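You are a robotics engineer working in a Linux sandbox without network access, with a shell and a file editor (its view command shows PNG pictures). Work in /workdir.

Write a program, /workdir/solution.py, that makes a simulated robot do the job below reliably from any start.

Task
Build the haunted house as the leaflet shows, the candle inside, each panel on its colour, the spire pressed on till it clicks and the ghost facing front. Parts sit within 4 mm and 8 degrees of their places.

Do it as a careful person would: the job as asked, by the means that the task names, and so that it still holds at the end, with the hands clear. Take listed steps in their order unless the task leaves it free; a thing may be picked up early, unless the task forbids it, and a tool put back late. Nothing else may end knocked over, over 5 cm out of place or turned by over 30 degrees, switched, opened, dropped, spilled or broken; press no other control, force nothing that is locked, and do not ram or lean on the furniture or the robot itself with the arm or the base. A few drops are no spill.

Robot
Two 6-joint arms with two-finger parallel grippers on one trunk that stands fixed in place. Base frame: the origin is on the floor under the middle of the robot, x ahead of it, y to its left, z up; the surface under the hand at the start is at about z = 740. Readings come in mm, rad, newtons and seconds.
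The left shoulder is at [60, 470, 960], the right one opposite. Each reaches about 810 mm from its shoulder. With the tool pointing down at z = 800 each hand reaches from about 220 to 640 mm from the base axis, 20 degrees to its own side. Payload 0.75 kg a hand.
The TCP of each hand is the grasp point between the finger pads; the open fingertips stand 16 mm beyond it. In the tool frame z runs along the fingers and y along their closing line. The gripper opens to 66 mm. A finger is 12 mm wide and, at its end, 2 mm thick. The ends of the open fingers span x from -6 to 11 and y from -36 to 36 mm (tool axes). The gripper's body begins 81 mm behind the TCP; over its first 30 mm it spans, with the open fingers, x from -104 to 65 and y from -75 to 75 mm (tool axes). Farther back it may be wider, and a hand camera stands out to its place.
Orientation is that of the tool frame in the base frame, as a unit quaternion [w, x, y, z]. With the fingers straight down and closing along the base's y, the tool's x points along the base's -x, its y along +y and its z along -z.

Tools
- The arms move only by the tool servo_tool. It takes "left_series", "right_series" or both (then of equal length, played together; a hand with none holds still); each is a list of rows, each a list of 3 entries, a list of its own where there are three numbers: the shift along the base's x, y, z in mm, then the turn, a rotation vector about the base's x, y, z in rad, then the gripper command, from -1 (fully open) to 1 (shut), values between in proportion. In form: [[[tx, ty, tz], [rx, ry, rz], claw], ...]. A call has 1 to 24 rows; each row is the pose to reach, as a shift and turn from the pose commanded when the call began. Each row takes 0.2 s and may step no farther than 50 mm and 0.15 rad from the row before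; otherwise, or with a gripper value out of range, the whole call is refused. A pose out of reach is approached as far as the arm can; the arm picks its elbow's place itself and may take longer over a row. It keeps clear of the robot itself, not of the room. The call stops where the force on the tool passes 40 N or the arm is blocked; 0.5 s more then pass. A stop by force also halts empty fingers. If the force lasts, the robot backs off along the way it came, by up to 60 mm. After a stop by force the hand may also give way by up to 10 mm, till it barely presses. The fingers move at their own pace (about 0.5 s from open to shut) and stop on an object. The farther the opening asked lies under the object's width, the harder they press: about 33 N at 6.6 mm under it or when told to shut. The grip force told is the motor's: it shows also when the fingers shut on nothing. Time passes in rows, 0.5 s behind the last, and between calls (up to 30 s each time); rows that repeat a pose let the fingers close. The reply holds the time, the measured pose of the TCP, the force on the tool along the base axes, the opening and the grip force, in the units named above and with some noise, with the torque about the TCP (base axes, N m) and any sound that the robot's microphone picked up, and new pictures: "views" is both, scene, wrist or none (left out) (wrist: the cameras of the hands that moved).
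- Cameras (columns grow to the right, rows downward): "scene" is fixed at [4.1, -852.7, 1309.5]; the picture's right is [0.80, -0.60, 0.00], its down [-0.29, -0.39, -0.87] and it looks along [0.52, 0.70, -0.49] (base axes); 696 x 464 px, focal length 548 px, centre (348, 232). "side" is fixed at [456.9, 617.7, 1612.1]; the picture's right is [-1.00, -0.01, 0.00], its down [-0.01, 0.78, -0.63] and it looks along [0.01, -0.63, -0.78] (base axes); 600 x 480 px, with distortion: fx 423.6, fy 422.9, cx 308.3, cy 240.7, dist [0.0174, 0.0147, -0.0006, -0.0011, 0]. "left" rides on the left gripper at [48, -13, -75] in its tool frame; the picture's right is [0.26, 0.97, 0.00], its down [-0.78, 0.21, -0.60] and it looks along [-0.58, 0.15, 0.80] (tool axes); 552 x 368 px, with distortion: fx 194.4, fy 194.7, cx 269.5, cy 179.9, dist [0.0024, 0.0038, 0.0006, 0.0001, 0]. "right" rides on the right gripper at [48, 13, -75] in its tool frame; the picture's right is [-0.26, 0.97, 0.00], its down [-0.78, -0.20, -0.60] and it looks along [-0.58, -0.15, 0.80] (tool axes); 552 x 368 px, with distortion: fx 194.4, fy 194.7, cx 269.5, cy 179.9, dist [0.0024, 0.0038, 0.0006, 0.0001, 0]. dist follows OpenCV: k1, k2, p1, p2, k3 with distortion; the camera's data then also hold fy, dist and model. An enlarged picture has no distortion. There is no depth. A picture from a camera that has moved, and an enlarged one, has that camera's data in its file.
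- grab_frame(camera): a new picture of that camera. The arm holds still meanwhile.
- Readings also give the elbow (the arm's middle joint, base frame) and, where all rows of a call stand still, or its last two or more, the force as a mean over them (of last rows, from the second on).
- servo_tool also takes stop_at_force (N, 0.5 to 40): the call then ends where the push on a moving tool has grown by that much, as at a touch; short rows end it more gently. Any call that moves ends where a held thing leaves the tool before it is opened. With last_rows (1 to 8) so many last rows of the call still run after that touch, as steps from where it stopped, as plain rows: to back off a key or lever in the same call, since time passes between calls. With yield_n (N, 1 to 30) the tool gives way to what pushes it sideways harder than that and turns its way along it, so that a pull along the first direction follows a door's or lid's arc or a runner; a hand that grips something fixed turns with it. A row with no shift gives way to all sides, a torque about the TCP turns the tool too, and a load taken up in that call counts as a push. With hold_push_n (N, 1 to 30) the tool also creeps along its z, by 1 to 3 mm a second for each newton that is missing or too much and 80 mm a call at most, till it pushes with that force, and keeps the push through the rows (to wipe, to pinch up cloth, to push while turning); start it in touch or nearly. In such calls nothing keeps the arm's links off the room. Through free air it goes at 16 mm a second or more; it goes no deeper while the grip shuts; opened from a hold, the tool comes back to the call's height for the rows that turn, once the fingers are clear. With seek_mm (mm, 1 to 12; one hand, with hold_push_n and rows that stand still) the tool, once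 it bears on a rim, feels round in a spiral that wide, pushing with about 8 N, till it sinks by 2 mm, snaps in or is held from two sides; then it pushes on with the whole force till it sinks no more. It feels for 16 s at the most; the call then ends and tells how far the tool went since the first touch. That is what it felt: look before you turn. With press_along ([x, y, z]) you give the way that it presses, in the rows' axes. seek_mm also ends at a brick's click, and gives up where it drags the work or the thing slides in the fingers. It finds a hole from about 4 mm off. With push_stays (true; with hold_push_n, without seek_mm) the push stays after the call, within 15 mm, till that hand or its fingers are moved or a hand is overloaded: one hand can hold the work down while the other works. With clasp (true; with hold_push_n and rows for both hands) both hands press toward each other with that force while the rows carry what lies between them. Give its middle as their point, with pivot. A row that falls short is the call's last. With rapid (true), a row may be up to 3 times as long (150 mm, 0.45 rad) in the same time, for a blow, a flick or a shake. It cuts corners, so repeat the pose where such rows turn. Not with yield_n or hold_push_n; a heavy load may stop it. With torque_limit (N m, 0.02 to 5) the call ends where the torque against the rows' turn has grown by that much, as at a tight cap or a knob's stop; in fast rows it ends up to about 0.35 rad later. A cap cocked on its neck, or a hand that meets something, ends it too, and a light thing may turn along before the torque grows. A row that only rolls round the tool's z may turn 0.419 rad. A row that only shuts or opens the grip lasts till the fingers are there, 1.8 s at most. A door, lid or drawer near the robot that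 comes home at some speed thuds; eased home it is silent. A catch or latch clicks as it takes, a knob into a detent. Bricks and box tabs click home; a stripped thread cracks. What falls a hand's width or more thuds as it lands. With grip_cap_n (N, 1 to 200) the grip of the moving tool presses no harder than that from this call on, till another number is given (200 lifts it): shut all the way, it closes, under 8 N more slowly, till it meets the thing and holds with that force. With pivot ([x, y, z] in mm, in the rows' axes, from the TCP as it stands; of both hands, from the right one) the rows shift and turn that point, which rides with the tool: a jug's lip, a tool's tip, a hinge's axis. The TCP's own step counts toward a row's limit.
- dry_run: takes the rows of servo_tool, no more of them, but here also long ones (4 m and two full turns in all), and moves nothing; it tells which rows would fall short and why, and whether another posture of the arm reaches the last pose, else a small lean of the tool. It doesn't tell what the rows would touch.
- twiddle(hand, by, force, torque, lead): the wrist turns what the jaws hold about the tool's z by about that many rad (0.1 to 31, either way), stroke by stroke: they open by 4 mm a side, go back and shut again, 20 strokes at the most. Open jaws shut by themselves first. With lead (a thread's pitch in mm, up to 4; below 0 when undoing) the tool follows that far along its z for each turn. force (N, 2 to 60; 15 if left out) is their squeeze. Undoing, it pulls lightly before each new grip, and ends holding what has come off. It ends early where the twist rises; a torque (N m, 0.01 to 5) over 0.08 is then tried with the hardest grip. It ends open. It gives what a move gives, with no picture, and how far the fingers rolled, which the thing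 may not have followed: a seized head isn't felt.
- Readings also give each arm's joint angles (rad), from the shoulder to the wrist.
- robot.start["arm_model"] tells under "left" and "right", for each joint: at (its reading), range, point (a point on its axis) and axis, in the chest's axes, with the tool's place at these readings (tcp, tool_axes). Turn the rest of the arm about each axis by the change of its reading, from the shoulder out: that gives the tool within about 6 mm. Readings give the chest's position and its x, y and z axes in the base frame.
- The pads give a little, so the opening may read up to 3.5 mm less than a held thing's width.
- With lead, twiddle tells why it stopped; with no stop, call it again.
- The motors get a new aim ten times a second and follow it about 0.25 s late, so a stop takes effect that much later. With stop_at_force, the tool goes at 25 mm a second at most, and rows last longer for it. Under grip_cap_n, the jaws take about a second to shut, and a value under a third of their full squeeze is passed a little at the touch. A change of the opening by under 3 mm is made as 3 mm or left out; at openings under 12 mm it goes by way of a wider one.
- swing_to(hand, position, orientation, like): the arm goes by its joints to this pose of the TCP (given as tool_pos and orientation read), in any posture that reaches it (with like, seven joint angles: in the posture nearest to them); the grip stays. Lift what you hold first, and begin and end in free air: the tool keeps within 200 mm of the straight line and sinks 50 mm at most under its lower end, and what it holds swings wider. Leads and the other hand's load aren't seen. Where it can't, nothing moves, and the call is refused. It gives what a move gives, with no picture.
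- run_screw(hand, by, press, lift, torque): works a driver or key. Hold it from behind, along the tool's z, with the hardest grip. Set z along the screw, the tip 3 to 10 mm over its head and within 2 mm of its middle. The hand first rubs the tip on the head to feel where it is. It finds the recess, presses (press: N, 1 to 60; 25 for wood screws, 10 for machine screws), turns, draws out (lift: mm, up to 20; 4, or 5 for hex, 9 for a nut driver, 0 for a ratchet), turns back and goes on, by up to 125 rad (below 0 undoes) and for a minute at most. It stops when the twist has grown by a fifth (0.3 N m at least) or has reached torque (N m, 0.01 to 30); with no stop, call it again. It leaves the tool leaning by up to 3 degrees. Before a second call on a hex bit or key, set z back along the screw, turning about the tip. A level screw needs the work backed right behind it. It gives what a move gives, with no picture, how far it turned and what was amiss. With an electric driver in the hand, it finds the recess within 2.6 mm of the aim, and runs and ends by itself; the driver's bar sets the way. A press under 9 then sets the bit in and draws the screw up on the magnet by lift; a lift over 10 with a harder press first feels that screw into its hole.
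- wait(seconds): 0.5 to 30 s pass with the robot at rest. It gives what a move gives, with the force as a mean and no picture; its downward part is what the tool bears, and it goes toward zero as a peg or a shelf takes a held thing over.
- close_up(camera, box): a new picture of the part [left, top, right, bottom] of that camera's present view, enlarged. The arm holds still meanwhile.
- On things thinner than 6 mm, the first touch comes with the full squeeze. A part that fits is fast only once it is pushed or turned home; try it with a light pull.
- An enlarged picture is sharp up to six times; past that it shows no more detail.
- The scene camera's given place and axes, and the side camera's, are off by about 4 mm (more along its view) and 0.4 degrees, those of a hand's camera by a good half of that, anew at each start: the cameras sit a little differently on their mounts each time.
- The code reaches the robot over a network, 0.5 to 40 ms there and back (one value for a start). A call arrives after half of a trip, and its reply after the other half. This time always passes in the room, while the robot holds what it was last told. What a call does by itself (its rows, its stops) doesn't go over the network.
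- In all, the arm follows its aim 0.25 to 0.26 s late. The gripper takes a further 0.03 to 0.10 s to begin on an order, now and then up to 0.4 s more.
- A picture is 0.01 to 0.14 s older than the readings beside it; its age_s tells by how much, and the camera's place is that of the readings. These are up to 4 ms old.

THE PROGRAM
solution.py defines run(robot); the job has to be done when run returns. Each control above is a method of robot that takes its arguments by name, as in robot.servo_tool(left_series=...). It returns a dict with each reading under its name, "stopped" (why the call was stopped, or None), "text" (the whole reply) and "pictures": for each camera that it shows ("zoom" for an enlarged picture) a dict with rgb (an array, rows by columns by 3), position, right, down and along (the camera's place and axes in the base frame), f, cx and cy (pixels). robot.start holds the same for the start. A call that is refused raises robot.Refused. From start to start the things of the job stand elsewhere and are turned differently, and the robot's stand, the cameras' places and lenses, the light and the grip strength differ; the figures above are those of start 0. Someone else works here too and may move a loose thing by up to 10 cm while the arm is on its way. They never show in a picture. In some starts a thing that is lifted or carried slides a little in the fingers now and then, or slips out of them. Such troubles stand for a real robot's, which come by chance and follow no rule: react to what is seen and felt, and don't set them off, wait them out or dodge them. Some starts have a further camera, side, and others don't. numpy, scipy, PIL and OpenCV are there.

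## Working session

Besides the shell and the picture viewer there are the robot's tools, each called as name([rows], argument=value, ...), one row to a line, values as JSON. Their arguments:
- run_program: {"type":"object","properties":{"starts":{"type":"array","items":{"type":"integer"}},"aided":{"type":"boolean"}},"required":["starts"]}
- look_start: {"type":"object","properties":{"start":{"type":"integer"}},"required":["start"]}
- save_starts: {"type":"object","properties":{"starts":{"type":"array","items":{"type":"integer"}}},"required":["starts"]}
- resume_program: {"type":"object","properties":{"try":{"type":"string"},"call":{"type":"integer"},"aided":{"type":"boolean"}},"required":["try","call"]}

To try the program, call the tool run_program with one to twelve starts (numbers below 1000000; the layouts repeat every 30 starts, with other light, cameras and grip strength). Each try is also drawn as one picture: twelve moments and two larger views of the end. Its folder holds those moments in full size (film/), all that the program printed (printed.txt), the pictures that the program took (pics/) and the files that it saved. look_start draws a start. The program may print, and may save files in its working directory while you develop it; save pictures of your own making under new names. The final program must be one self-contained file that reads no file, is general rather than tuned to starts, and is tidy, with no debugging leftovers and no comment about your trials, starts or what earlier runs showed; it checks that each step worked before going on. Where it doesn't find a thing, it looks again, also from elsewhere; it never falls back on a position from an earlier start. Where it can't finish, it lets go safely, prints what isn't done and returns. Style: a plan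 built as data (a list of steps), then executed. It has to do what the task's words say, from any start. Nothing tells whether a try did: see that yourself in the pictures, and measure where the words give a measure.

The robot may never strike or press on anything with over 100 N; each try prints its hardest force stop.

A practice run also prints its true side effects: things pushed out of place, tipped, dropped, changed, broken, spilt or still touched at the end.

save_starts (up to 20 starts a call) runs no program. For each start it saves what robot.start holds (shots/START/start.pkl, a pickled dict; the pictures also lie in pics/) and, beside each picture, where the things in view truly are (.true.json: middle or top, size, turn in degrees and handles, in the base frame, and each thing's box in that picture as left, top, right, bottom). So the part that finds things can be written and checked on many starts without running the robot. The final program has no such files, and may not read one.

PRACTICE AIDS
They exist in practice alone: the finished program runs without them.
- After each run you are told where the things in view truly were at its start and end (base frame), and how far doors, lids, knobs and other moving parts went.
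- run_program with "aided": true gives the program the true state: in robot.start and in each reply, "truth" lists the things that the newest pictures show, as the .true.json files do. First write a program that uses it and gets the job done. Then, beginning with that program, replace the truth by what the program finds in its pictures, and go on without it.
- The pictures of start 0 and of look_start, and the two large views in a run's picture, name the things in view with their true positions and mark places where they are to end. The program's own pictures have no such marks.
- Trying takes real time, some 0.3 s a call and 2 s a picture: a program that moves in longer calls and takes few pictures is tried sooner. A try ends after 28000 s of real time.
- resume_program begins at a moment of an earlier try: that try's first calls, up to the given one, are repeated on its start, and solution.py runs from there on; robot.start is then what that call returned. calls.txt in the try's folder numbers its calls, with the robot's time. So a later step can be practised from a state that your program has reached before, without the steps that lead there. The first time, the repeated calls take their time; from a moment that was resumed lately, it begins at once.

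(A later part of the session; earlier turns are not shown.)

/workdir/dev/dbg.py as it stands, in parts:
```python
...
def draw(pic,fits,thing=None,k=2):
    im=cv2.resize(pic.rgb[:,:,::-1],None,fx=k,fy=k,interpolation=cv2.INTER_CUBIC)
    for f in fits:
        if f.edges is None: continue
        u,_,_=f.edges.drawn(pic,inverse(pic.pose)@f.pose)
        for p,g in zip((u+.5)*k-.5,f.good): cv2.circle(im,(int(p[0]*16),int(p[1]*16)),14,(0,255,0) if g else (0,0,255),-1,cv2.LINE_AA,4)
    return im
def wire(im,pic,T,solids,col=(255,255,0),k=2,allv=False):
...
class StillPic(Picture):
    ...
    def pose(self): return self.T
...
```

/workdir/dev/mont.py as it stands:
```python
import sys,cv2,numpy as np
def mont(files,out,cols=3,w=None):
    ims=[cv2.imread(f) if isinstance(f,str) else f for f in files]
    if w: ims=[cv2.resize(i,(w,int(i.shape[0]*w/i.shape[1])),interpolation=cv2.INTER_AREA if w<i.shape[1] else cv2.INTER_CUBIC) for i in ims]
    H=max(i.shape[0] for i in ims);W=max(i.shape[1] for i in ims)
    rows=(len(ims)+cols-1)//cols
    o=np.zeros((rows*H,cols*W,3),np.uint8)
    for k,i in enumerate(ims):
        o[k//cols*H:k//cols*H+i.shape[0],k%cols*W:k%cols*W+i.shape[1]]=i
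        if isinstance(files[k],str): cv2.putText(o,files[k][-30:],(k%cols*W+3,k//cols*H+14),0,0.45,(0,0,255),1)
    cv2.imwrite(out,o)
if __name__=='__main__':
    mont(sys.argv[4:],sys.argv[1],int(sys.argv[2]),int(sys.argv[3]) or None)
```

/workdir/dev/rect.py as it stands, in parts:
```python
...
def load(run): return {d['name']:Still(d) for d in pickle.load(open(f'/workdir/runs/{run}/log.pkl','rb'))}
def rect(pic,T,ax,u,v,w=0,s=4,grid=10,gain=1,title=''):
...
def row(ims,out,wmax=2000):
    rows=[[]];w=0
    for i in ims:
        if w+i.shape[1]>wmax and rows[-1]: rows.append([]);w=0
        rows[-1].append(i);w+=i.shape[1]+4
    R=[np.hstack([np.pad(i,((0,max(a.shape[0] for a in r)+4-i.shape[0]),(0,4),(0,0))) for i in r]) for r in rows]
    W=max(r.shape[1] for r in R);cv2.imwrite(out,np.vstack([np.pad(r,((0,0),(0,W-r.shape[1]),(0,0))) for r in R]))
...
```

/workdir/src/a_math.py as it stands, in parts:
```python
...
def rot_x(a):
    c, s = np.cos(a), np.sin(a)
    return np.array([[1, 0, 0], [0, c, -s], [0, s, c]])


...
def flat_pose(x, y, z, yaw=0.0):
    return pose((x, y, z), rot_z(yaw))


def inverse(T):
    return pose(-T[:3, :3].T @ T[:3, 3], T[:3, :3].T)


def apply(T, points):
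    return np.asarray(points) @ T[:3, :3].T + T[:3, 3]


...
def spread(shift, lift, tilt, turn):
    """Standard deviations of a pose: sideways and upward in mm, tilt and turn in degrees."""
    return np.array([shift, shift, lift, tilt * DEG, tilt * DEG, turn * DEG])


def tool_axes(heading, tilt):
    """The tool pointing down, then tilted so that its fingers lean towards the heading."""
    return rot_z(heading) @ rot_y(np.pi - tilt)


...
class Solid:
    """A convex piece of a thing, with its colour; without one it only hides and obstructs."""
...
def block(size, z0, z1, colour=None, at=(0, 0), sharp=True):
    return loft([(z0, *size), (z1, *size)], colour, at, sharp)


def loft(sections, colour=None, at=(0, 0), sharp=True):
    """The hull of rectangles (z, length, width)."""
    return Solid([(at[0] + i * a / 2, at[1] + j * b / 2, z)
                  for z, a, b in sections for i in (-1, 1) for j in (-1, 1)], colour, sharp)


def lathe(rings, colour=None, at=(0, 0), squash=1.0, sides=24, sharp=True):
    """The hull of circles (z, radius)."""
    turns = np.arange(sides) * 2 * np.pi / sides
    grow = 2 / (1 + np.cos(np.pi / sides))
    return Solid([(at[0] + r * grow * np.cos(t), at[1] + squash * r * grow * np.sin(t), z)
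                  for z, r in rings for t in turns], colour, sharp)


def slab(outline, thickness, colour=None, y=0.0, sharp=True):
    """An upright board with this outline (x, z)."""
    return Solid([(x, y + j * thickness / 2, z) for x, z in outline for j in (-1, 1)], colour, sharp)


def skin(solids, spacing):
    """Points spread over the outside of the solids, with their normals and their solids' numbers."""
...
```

View /workdir/v/a.png

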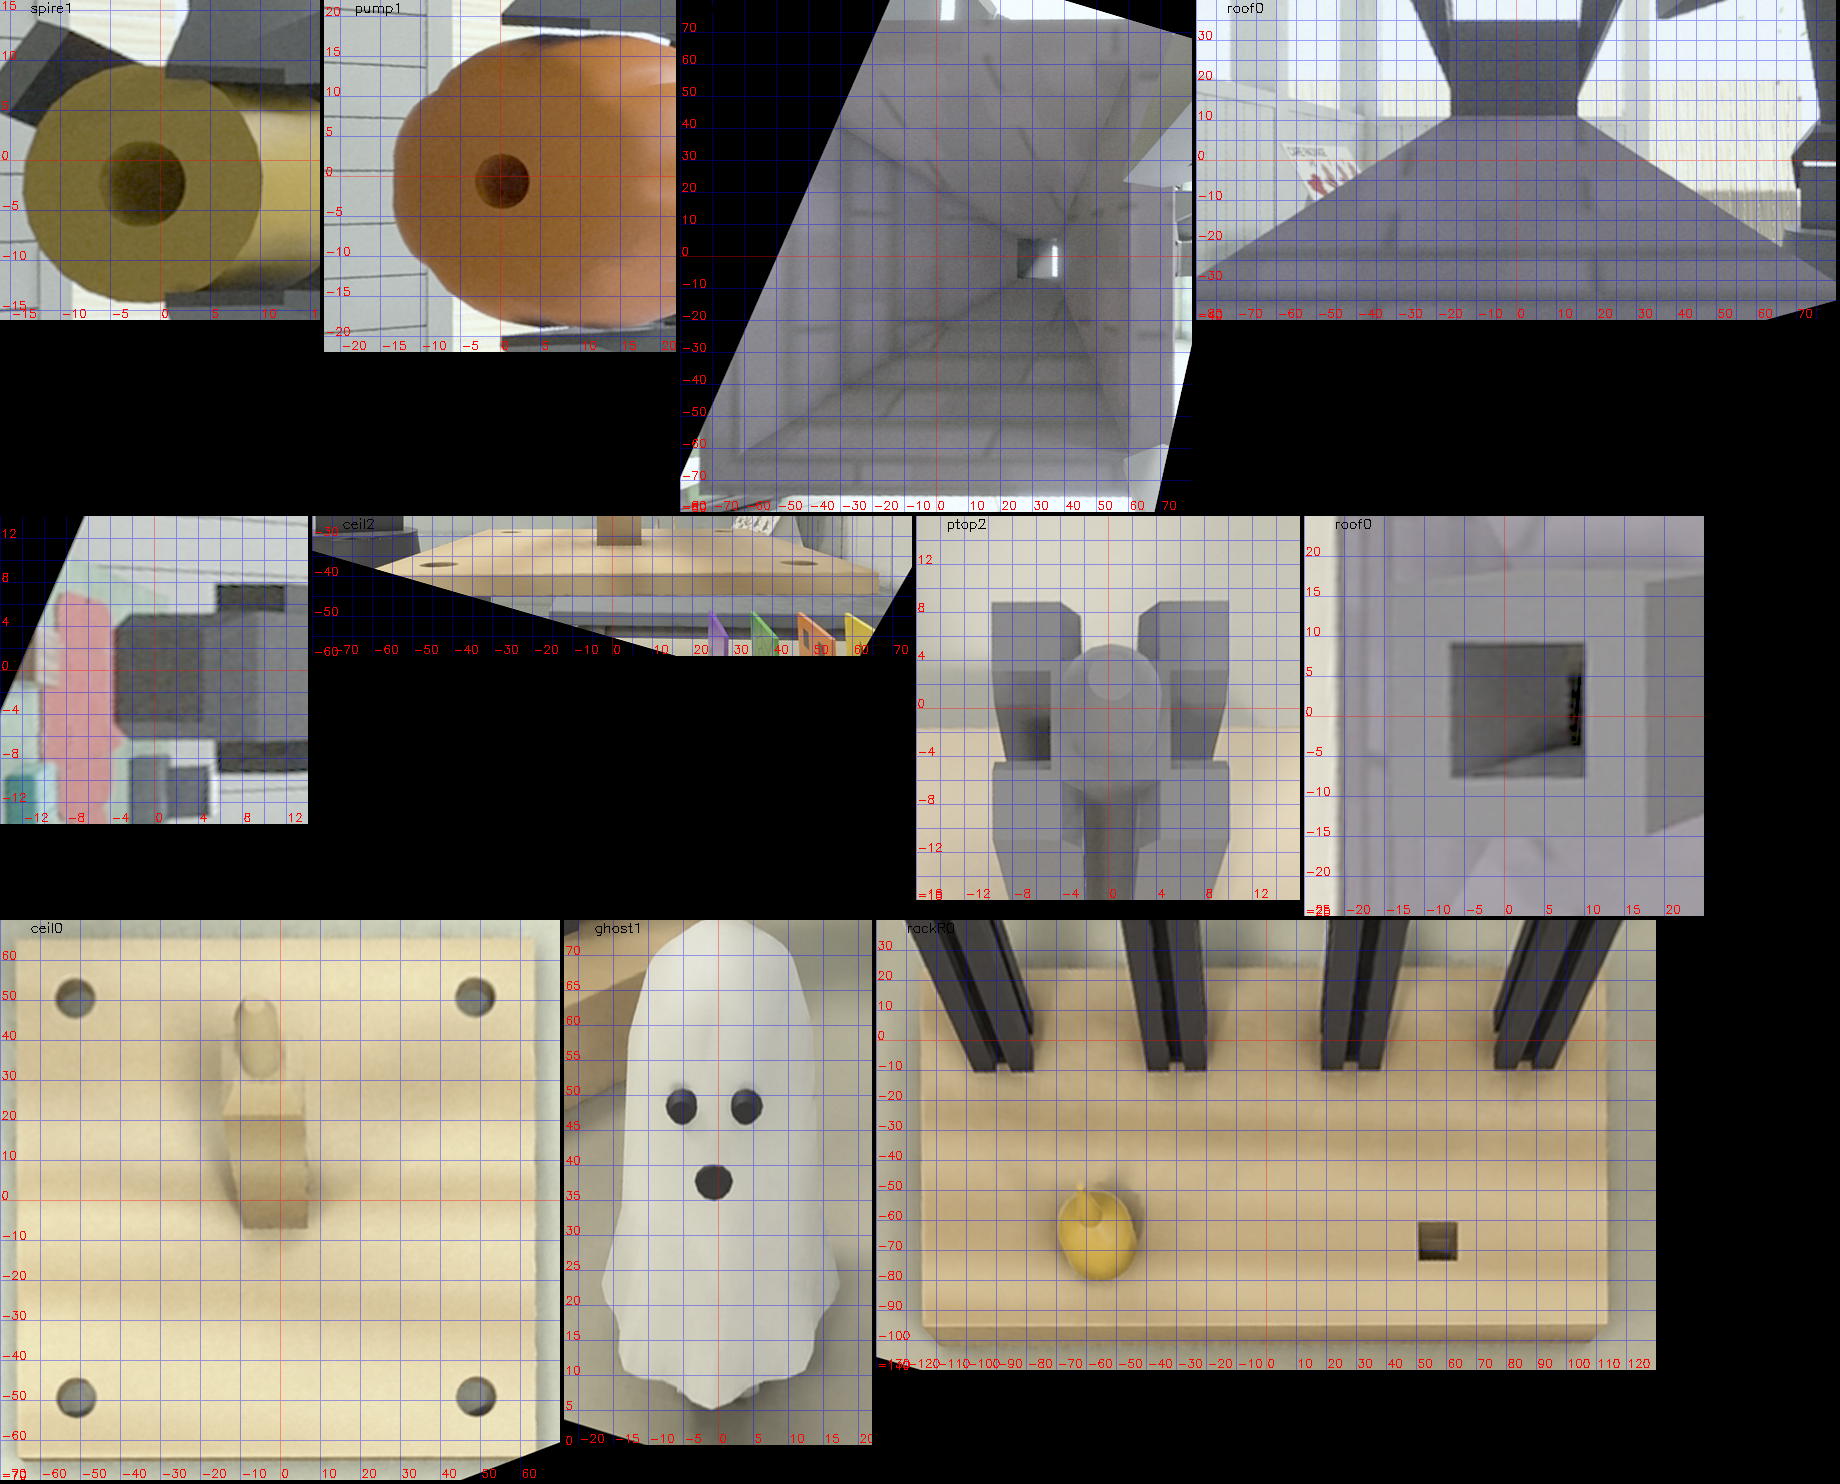

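```bash
cd /workdir/dev && cat > t6.py <<'E'
from rect import *
P=load('009_start0');ims=[]
for n,ax in(('grip00','yz'),('grip11','xz'),('grip21','yz')):
    p=P[n];H=p.d['hands']['left'][0];print(n,apply(inverse(H),p.pose[:3,3]))
    ims.append(rect(p,H,ax,(-130,90) if ax=='xz' else (-90,90),(-240,25),s=3.3,gain=1.8,title=n))
row(ims,'../v/a.png')
E
python t6.py
```

```text
grip00 [ 349.71 -146.61 -105.99]
grip11 [-147.01 -348.84 -107.12]
grip21 [-348.57  147.57 -104.93]
```

View /workdir/v/a.png

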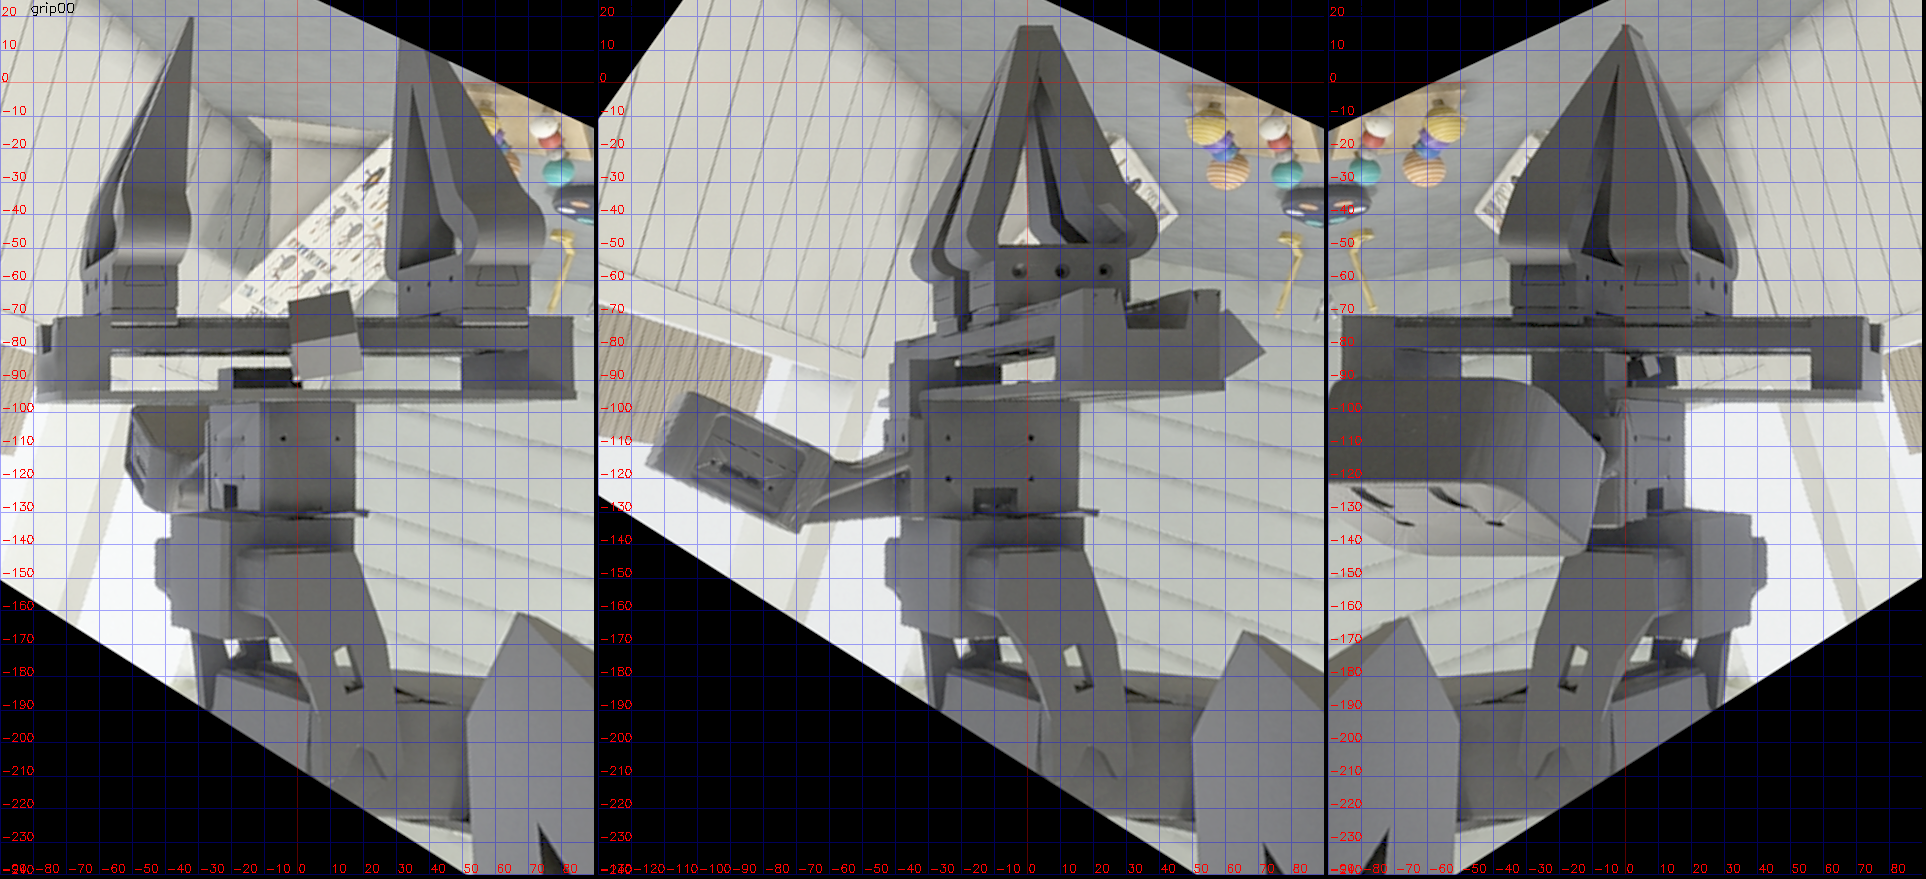

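```bash
cd /workdir && cat > src/b_models.py <<'E'


# ---------------------------------------------------------------- the kit

TABLE_Z, BOARD_Z, LAWN_Z = 740.0, 760.0, 770.0
TABLE = (185, 176, 145)
LAWN, HOLE, STONE, WOOD = (100, 110, 75), (22, 23, 17), (180, 170, 155), (200, 160, 110)
ORANGE, GREEN, YELLOW, PURPLE = (235, 130, 55), (130, 195, 80), (230, 195, 60), (135, 85, 165)
BLACK, SLATE, BARK, WHITE = (52, 50, 50), (85, 75, 95), (110, 80, 68), (235, 232, 215)
GOLD, RIND, WAX, FLAME = (220, 165, 50), (235, 105, 35), (225, 220, 195), (230, 170, 60)


@dataclass
class Model:
    """A thing's shape, with z up from the plane that it sits on when it is in its place."""
    solids: list
    turns: int = 1          # in how many turns about z it looks the same; 0 if it is round
    entry: float = 0.0      # how far it goes down from the first touch until it sits
    grasps: list = ()

    def __post_init__(self):
        self.corners = np.concatenate([solid.corners for solid in self.solids])
        self.middle = (self.corners.min(0) + self.corners.max(0)) / 2
        self.points, self.normals, self.owners = skin(self.solids, min(7.0, np.ptp(self.corners, axis=0).max() / 25))


@dataclass
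class Grasp:
    pose: np.ndarray        # of the tool, in the thing's frame
    width: float
    cost: float


def grasps(spots, width, headings, tilts, cost=0.0):
    """Grasps with the pads on these spots (x, z), the fingers closing level and across the heading."""
    found = []
    for (x, z), heading, tilt in itertools.product(spots, headings, tilts):
        R = tool_axes(heading * DEG, tilt * DEG)
        found.append(Grasp(pose(np.array([x, 0, z]) - R @ PAD, R), width, cost + 0.3 * (tilt < -5)))
    return found


PAD = np.array([2.5, 0.0, 7.0])
QUARTERS, HALVES, AROUND = range(0, 360, 90), (0, 180), range(0, 360, 20)
TILTS = range(-70, 71, 10)


def tenon(length, width, depth, colour, chamfer=2.0):
    return loft([(-depth, length - 2 * chamfer, width - 2 * chamfer), (3 - depth, length, width), (0, length, width)], colour)


def holes(size, places, z=0.0):
    return [block(size, z - 1, z + 0.02, HOLE, at) for at in places]


def base_model():
    solids = [block((280, 220), -30, 0, LAWN), lathe([(-1, 19.8), (0.02, 19.8)], (45, 48, 35), (0, 40), sides=32),
              lathe([(0, 3), (9, 3), (13, 1.5)], (160, 120, 80), (-50, -56), sides=12, sharp=False)]
    solids += holes((12.8, 12.8), [(-50, -10), (50, -10), (-50, 90), (50, 90), (106, -25.6)])
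    solids += holes((20.8, 6.8), [(-108, 40)]) + holes((56.8, 6.8), [(-85, -95), (85, -95)])
    solids += [block((76, 10), -1, 0.3, ORANGE, (0, -10)), block((76, 10), -1, 0.3, GREEN, (0, 90)),
               block((10, 76), -1, 0.3, YELLOW, (-50, 40)), block((10, 76), -1, 0.3, PURPLE, (50, 40))]
    solids += [lathe([(-1, 11), (0.3, 11)], STONE, at, squash=8.5 / 11)
               for at in ((3, -34.5), (-3, -55.5), (3, -76.5), (-3, -97.5))]
    return Model(solids)


def candle_model():
    return Model([lathe([(0, 17), (2, 19), (34.5, 19), (36, 17.5)], WAX, sides=32),
                  lathe([(36, 2.1), (42, 4.2), (50, 2.4), (55, 0.4)], FLAME, sides=12)],
                 0, 8, grasps([(0, 25)], 38, AROUND, TILTS))


def post_model():
    return Model([block((20, 20), 0, 100, BLACK), tenon(12, 12, 13, BLACK),
                  lathe([(100, 4), (106, 4), (113, 1.9)], BLACK, sides=16)],
                 4, 13, grasps([(0, 76)], 20, QUARTERS, TILTS))


def panel_model(colour):
    return Model([loft([(0, 85, 2), (3, 89, 4), (99, 89, 4)], colour)],
                 2, 100, grasps([(0, 83)], 4, HALVES, TILTS) + grasps([(-16, 85), (16, 85)], 4, HALVES, TILTS, 0.2))


def ceiling_model():
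    solids = [block((130, 130), 0, 5, WOOD), loft([(5, 16, 16), (63, 16, 16), (69, 10.2, 10.2)], WOOD),
              lathe([(69, 3.9), (83, 3.9), (88, 2)], WOOD, sides=16)]
    solids += [lathe([(4, 5), (5.02, 5)], (95, 80, 60), (x, y), sides=16) for x in (-50, 50) for y in (-50, 50)]
    return Model(solids, 4, 13, grasps([(0, 42)], 16, QUARTERS, TILTS))


def roof_model():
    return Model([loft([(0, 148, 148), (46, 32, 32)], SLATE), block((32, 32), 46, 70, BLACK)] + holes((16.8, 16.8), [(0, 0)], 70),
                 4, 83, grasps([(0, 59)], 32, QUARTERS, TILTS))


def spire_model():
    return Model([lathe([(0, 11.7), (14.5, 12), (18, 9.5), (22.5, 3.7)], GOLD), lathe([(22.5, 3.7), (40, 1.2)], GOLD, sides=12)],
                 0, 13, grasps([(0, 12.5)], 24, AROUND, TILTS))


def pumpkin_model():
    body = [(0, 12), (1.5, 15), (7, 18.7), (13, 20.3), (20, 20.3), (27, 18.7), (31.5, 15), (33, 11)]
    return Model([lathe(body, RIND), lathe([(33, 2.9), (40, 2)], (60, 65, 35), sides=8)],
                 0, 13, grasps([(0, 17)], 41, AROUND, TILTS))


def ghost_model():
    face = [Solid(apply(pose((x, -y, z), rot_x(np.pi / 2)), lathe([(-3, r), (0, r)], sides=12).corners), HOLE)
            for x, y, z, r in ((-4.5, 14.2, 39, 2.2), (4.5, 14.2, 39, 2.2), (0, 14.6, 28, 2.5))]
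    return Model([lathe([(22, 14.2), (35, 13.7), (42, 12.7), (48, 11), (52.5, 6.5), (54, 3)], WHITE),
                  lathe([(0, 16.3), (22, 14.2)], WHITE, sharp=False), tenon(12, 12, 12, WHITE)] + face,
                 1, 12, grasps([(0, 28)], 28, AROUND, range(-130, 131, 10)))


def tree_model():
    outlines = [[(-15.8, 0), (15.8, 0), (7, 20.5), (-7, 20.5)], [(-7, 20.5), (7, 20.5), (4.3, 80), (-4.3, 80)],
                [(-4.3, 80), (4.3, 80), (0, 115)]]
    for branch in ([(5.9, 44.5), (18.6, 52), (26.7, 71.5), (5.4, 55)], [(4.8, 69.5), (14.5, 76.5), (20.3, 96), (4.3, 80)]):
        outlines += [branch, [(-x, z) for x, z in branch]]
    return Model([slab(outline, 6, BARK) for outline in outlines] + [tenon(20, 6, 13, BARK, 1.5)], 2, 13,
                 grasps([(0, 52), (0, 77)], 6, HALVES, TILTS) + grasps([(0, 33)], 13, (90, 270), (50, 60, 70), 0.5))


def fence_model():
    solids = [block((80, 6), 0, 5, WHITE), block((80, 6), 20.5, 25.5, WHITE), tenon(56, 6, 13, WHITE, 1.5)]
    solids += [loft([(0, 8.2, 5.4), (33, 8.2, 5.4), (40, 0.4, 0.4)], WHITE, (x, 0)) for x in (np.arange(6) - 2.5) * 13.9]
    return Model(solids, 2, 13, grasps([(0, 23)], 6, HALVES, TILTS) + grasps([(-21, 23), (21, 23)], 6, HALVES, TILTS, 0.3))


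def post_rack_model():
    return Model([block((230, 120), -20, 0, WOOD, (0, -35))] + holes((12.8, 12.8), [(x, 0) for x in (-87, -29, 29, 87)] + [(57, -67)]))


def panel_rack_model():
    return Model([block((248, 190), -20, 0, WOOD)] + holes((89.8, 4.8), [(-62, y) for y in (-72, -24, 24, 72)])
                 + holes((56.8, 6.8), [(62, -72), (62, 0)]) + holes((20.8, 6.8), [(62, 72)]))


def gripper_solids(opening):
    """The fingers, then the rest of the hand, in the tool frame."""
    def box(xs, ys, zs):
        return Solid(list(itertools.product(xs, ys, zs)))
    fingers = [Solid([(x, side * (opening / 2 + y), z) for z, xs, thickness in
                      ((17, (-3, 8.5), 2), (-42, (-25, 30), 22), (-71, (-20, 24), 25)) for x in xs for y in (0, thickness)])
               for side in (-1, 1)]
    return fingers + [box((-23, 16), (-76, 76), (-71, -96)), box((38, 66), (-26, 26), (-64, -91)),
                      box((-105, -25), (-24, 24), (-93, -136)), box((-33, 33), (-33, 33), (-96, -230))]
E
cat > dev/t13.py <<'E'
from rect import *
import time
M=dict(post=post_model(),ghost=ghost_model(),spire=spire_model(),pump=pumpkin_model(),roof=roof_model(),tree=tree_model(),fence=fence_model(),panel=panel_model(PURPLE),ceil=ceiling_model(),cand=candle_model(),rackR=post_rack_model(),rackL=panel_rack_model())
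print({k:len(m.points) for k,m in M.items()})
PO=dict(post=(591,-456,760,-89),ghost=(579,-542,752,-34),spire=(520,-315,760,0),pump=(411,-285,740,0),roof=(353,-418,740,167),tree=(595,238,760,-91),fence=(451,240,760,-91),panel=(452,364,746,-91),ceil=(331,291,740,-96),cand=(304,161,740,0),rackR=(589,-369,760,-89),rackL=(523,301,760,-91))
class Th: pass
TH={}
for k in M:
    t=TH[k]=Th();t.model=M[k];t.pose=flat_pose(*PO[k][:3],PO[k][3]*DEG)
P=load('009_start0');ims=[]
scn=[(t,t.pose,t.model.solids) for t in TH.values()]
for k in M:
  for j in(0,1,2):
    n=k+str(j);p=P[n];t=TH[k];t0=time.time()
    f=p.fit(t,t.pose,np.diag(spread(3,2,1.5,2)**2),scn)
    print(n,'%.2f %d %.1f'%(f.share,f.count,f.surprise),gap(t.pose,f.pose)*[1,1,1,57,57,57],'%.2fs'%(time.time()-t0))
    if j==1 or n in('ghost0','tree0','fence0','rackL0'): ims.append(cv2.resize(wire(draw(p,[f]),p,f.pose,t.model.solids if 'rack' in k else []),None,fx=.45,fy=.45,interpolation=cv2.INTER_AREA))
row(ims,'../v/a.png')
E
cd dev && python t13.py
```

```text
{'post': 377, 'ghost': 891, 'spire': 929, 'pump': 2036, 'roof': 1501, 'tree': 285, 'fence': 847, 'panel': 1208, 'ceil': 1513, 'cand': 1375, 'rackR': 1406, 'rackL': 2275}
post0 0.85 195 1.2 [ 0.04 -0.48 -2.12  0.13  0.03  0.28] 0.06s
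post1 0.58 154 0.6 [-0.15 -0.07 -1.47  0.14 -0.05  0.27] 0.05s
post2 0.70 84 0.6 [-0.38  0.11 -1.56  0.08 -0.13  0.24] 0.03s
ghost0 0.68 52 0.9 [-2.18  0.66 -0.76  0.21 -0.48 -0.13] 0.03s
ghost1 0.58 66 1.6 [-1.63 -0.36 -1.43 -0.15  0.68  1.44] 0.03s
ghost2 0.64 60 1.8 [-2.08  1.85  0.44 -1.17 -0.81 -0.09] 0.03s
spire0 0.94 89 1.3 [-0.12 -0.72 -2.21 -0.28  0.03 -0.13] 0.03s
spire1 0.82 100 1.2 [-0.35 -0.48 -2.14  0.14 -0.07  0.42] 0.04s
spire2 0.81 90 1.3 [-0.77  0.63 -2.13 -0.24 -0.3   0.06] 0.03s
pump0 0.56 87 0.6 [-1.69  0.64 -0.28  0.08 -0.68 -0.36] 0.03s
pump1 0.76 139 0.8 [-0.37 -1.72 -0.46  0.58 -0.    0.96] 0.04s
pump2 0.66 113 0.2 [-0.51 -0.38 -0.26 -0.34 -0.11  0.71] 0.04s
roof0 0.80 216 0.3 [-1.04 -0.25 -0.23  0.06 -0.45  0.28] 0.04s
roof1 0.96 324 0.5 [-0.25 -0.44  0.32  0.97 -0.3   0.27] 0.05s
roof2 0.99 186 1.2 [-0.06 -0.28 -1.64 -0.9  -0.19  0.63] 0.04s
tree0 0.87 315 0.8 [ 1.85  0.12 -1.22 -0.01  0.08  0.01] 0.05s
tree1 0.86 249 2.7 [ 3.3  -0.04 -2.42  0.2   0.23  0.37] 0.05s
tree2 0.75 196 1.0 [ 1.74  1.59 -0.33 -0.11 -0.24  1.21] 0.06s
fence0 0.63 333 2.5 [-0.33  0.77  0.44  0.38  2.26  0.5 ] 0.08s
fence1 0.50 225 0.7 [0.53 1.73 0.29 0.43 0.65 0.57] 0.08s
fence2 0.56 166 1.4 [1.49 2.39 1.43 0.02 0.03 0.29] 0.07s
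panel0 1.00 212 4.8 [ 2.88  0.73 -0.8  -0.02 -2.85  0.25] 0.04s
panel1 0.98 196 4.7 [ 2.56  2.04 -0.47  0.1  -2.77  0.34] 0.04s
panel2 0.99 207 4.8 [ 2.47  0.71 -0.79  0.07 -2.95  0.2 ] 0.05s
ceil0 0.92 334 0.4 [ 0.95  0.95 -0.83  0.01  0.09  0.17] 0.05s
ceil1 0.93 447 0.8 [ 2.16  1.59 -0.1   0.07 -0.02  0.24] 0.05s
ceil2 0.94 375 0.7 [ 1.14  1.34 -1.15  0.15 -0.03  0.23] 0.05s
cand0 0.71 161 1.0 [ 0.92  0.79 -1.44  0.05  0.14  1.15] 0.04s
cand1 0.49 97 7.2 [-1.24  6.28  3.25  0.22  0.06  0.02] 0.04s
cand2 0.62 151 0.5 [ 1.03  1.21 -0.83 -0.12  0.06  0.25] 0.04s
rackR0 0.74 242 1.5 [ 0.58  0.68 -2.33  0.26  0.02  0.34] 0.05s
rackR1 0.68 220 1.2 [ 0.04  0.34 -2.16  0.12  0.01  0.28] 0.05s
rackR2 0.70 219 1.4 [ 0.1   0.45 -2.35  0.11 -0.12  0.25] 0.05s
rackL0 0.58 331 0.9 [ 2.34 -0.01  0.9   0.37  0.09  0.19] 0.06s
rackL1 0.50 311 1.8 [ 3.    1.85 -1.01 -0.5  -0.14  0.14] 0.07s
rackL2 0.51 301 0.4 [ 1.5  -0.38 -0.23  0.36  0.08  0.22] 0.06s
```

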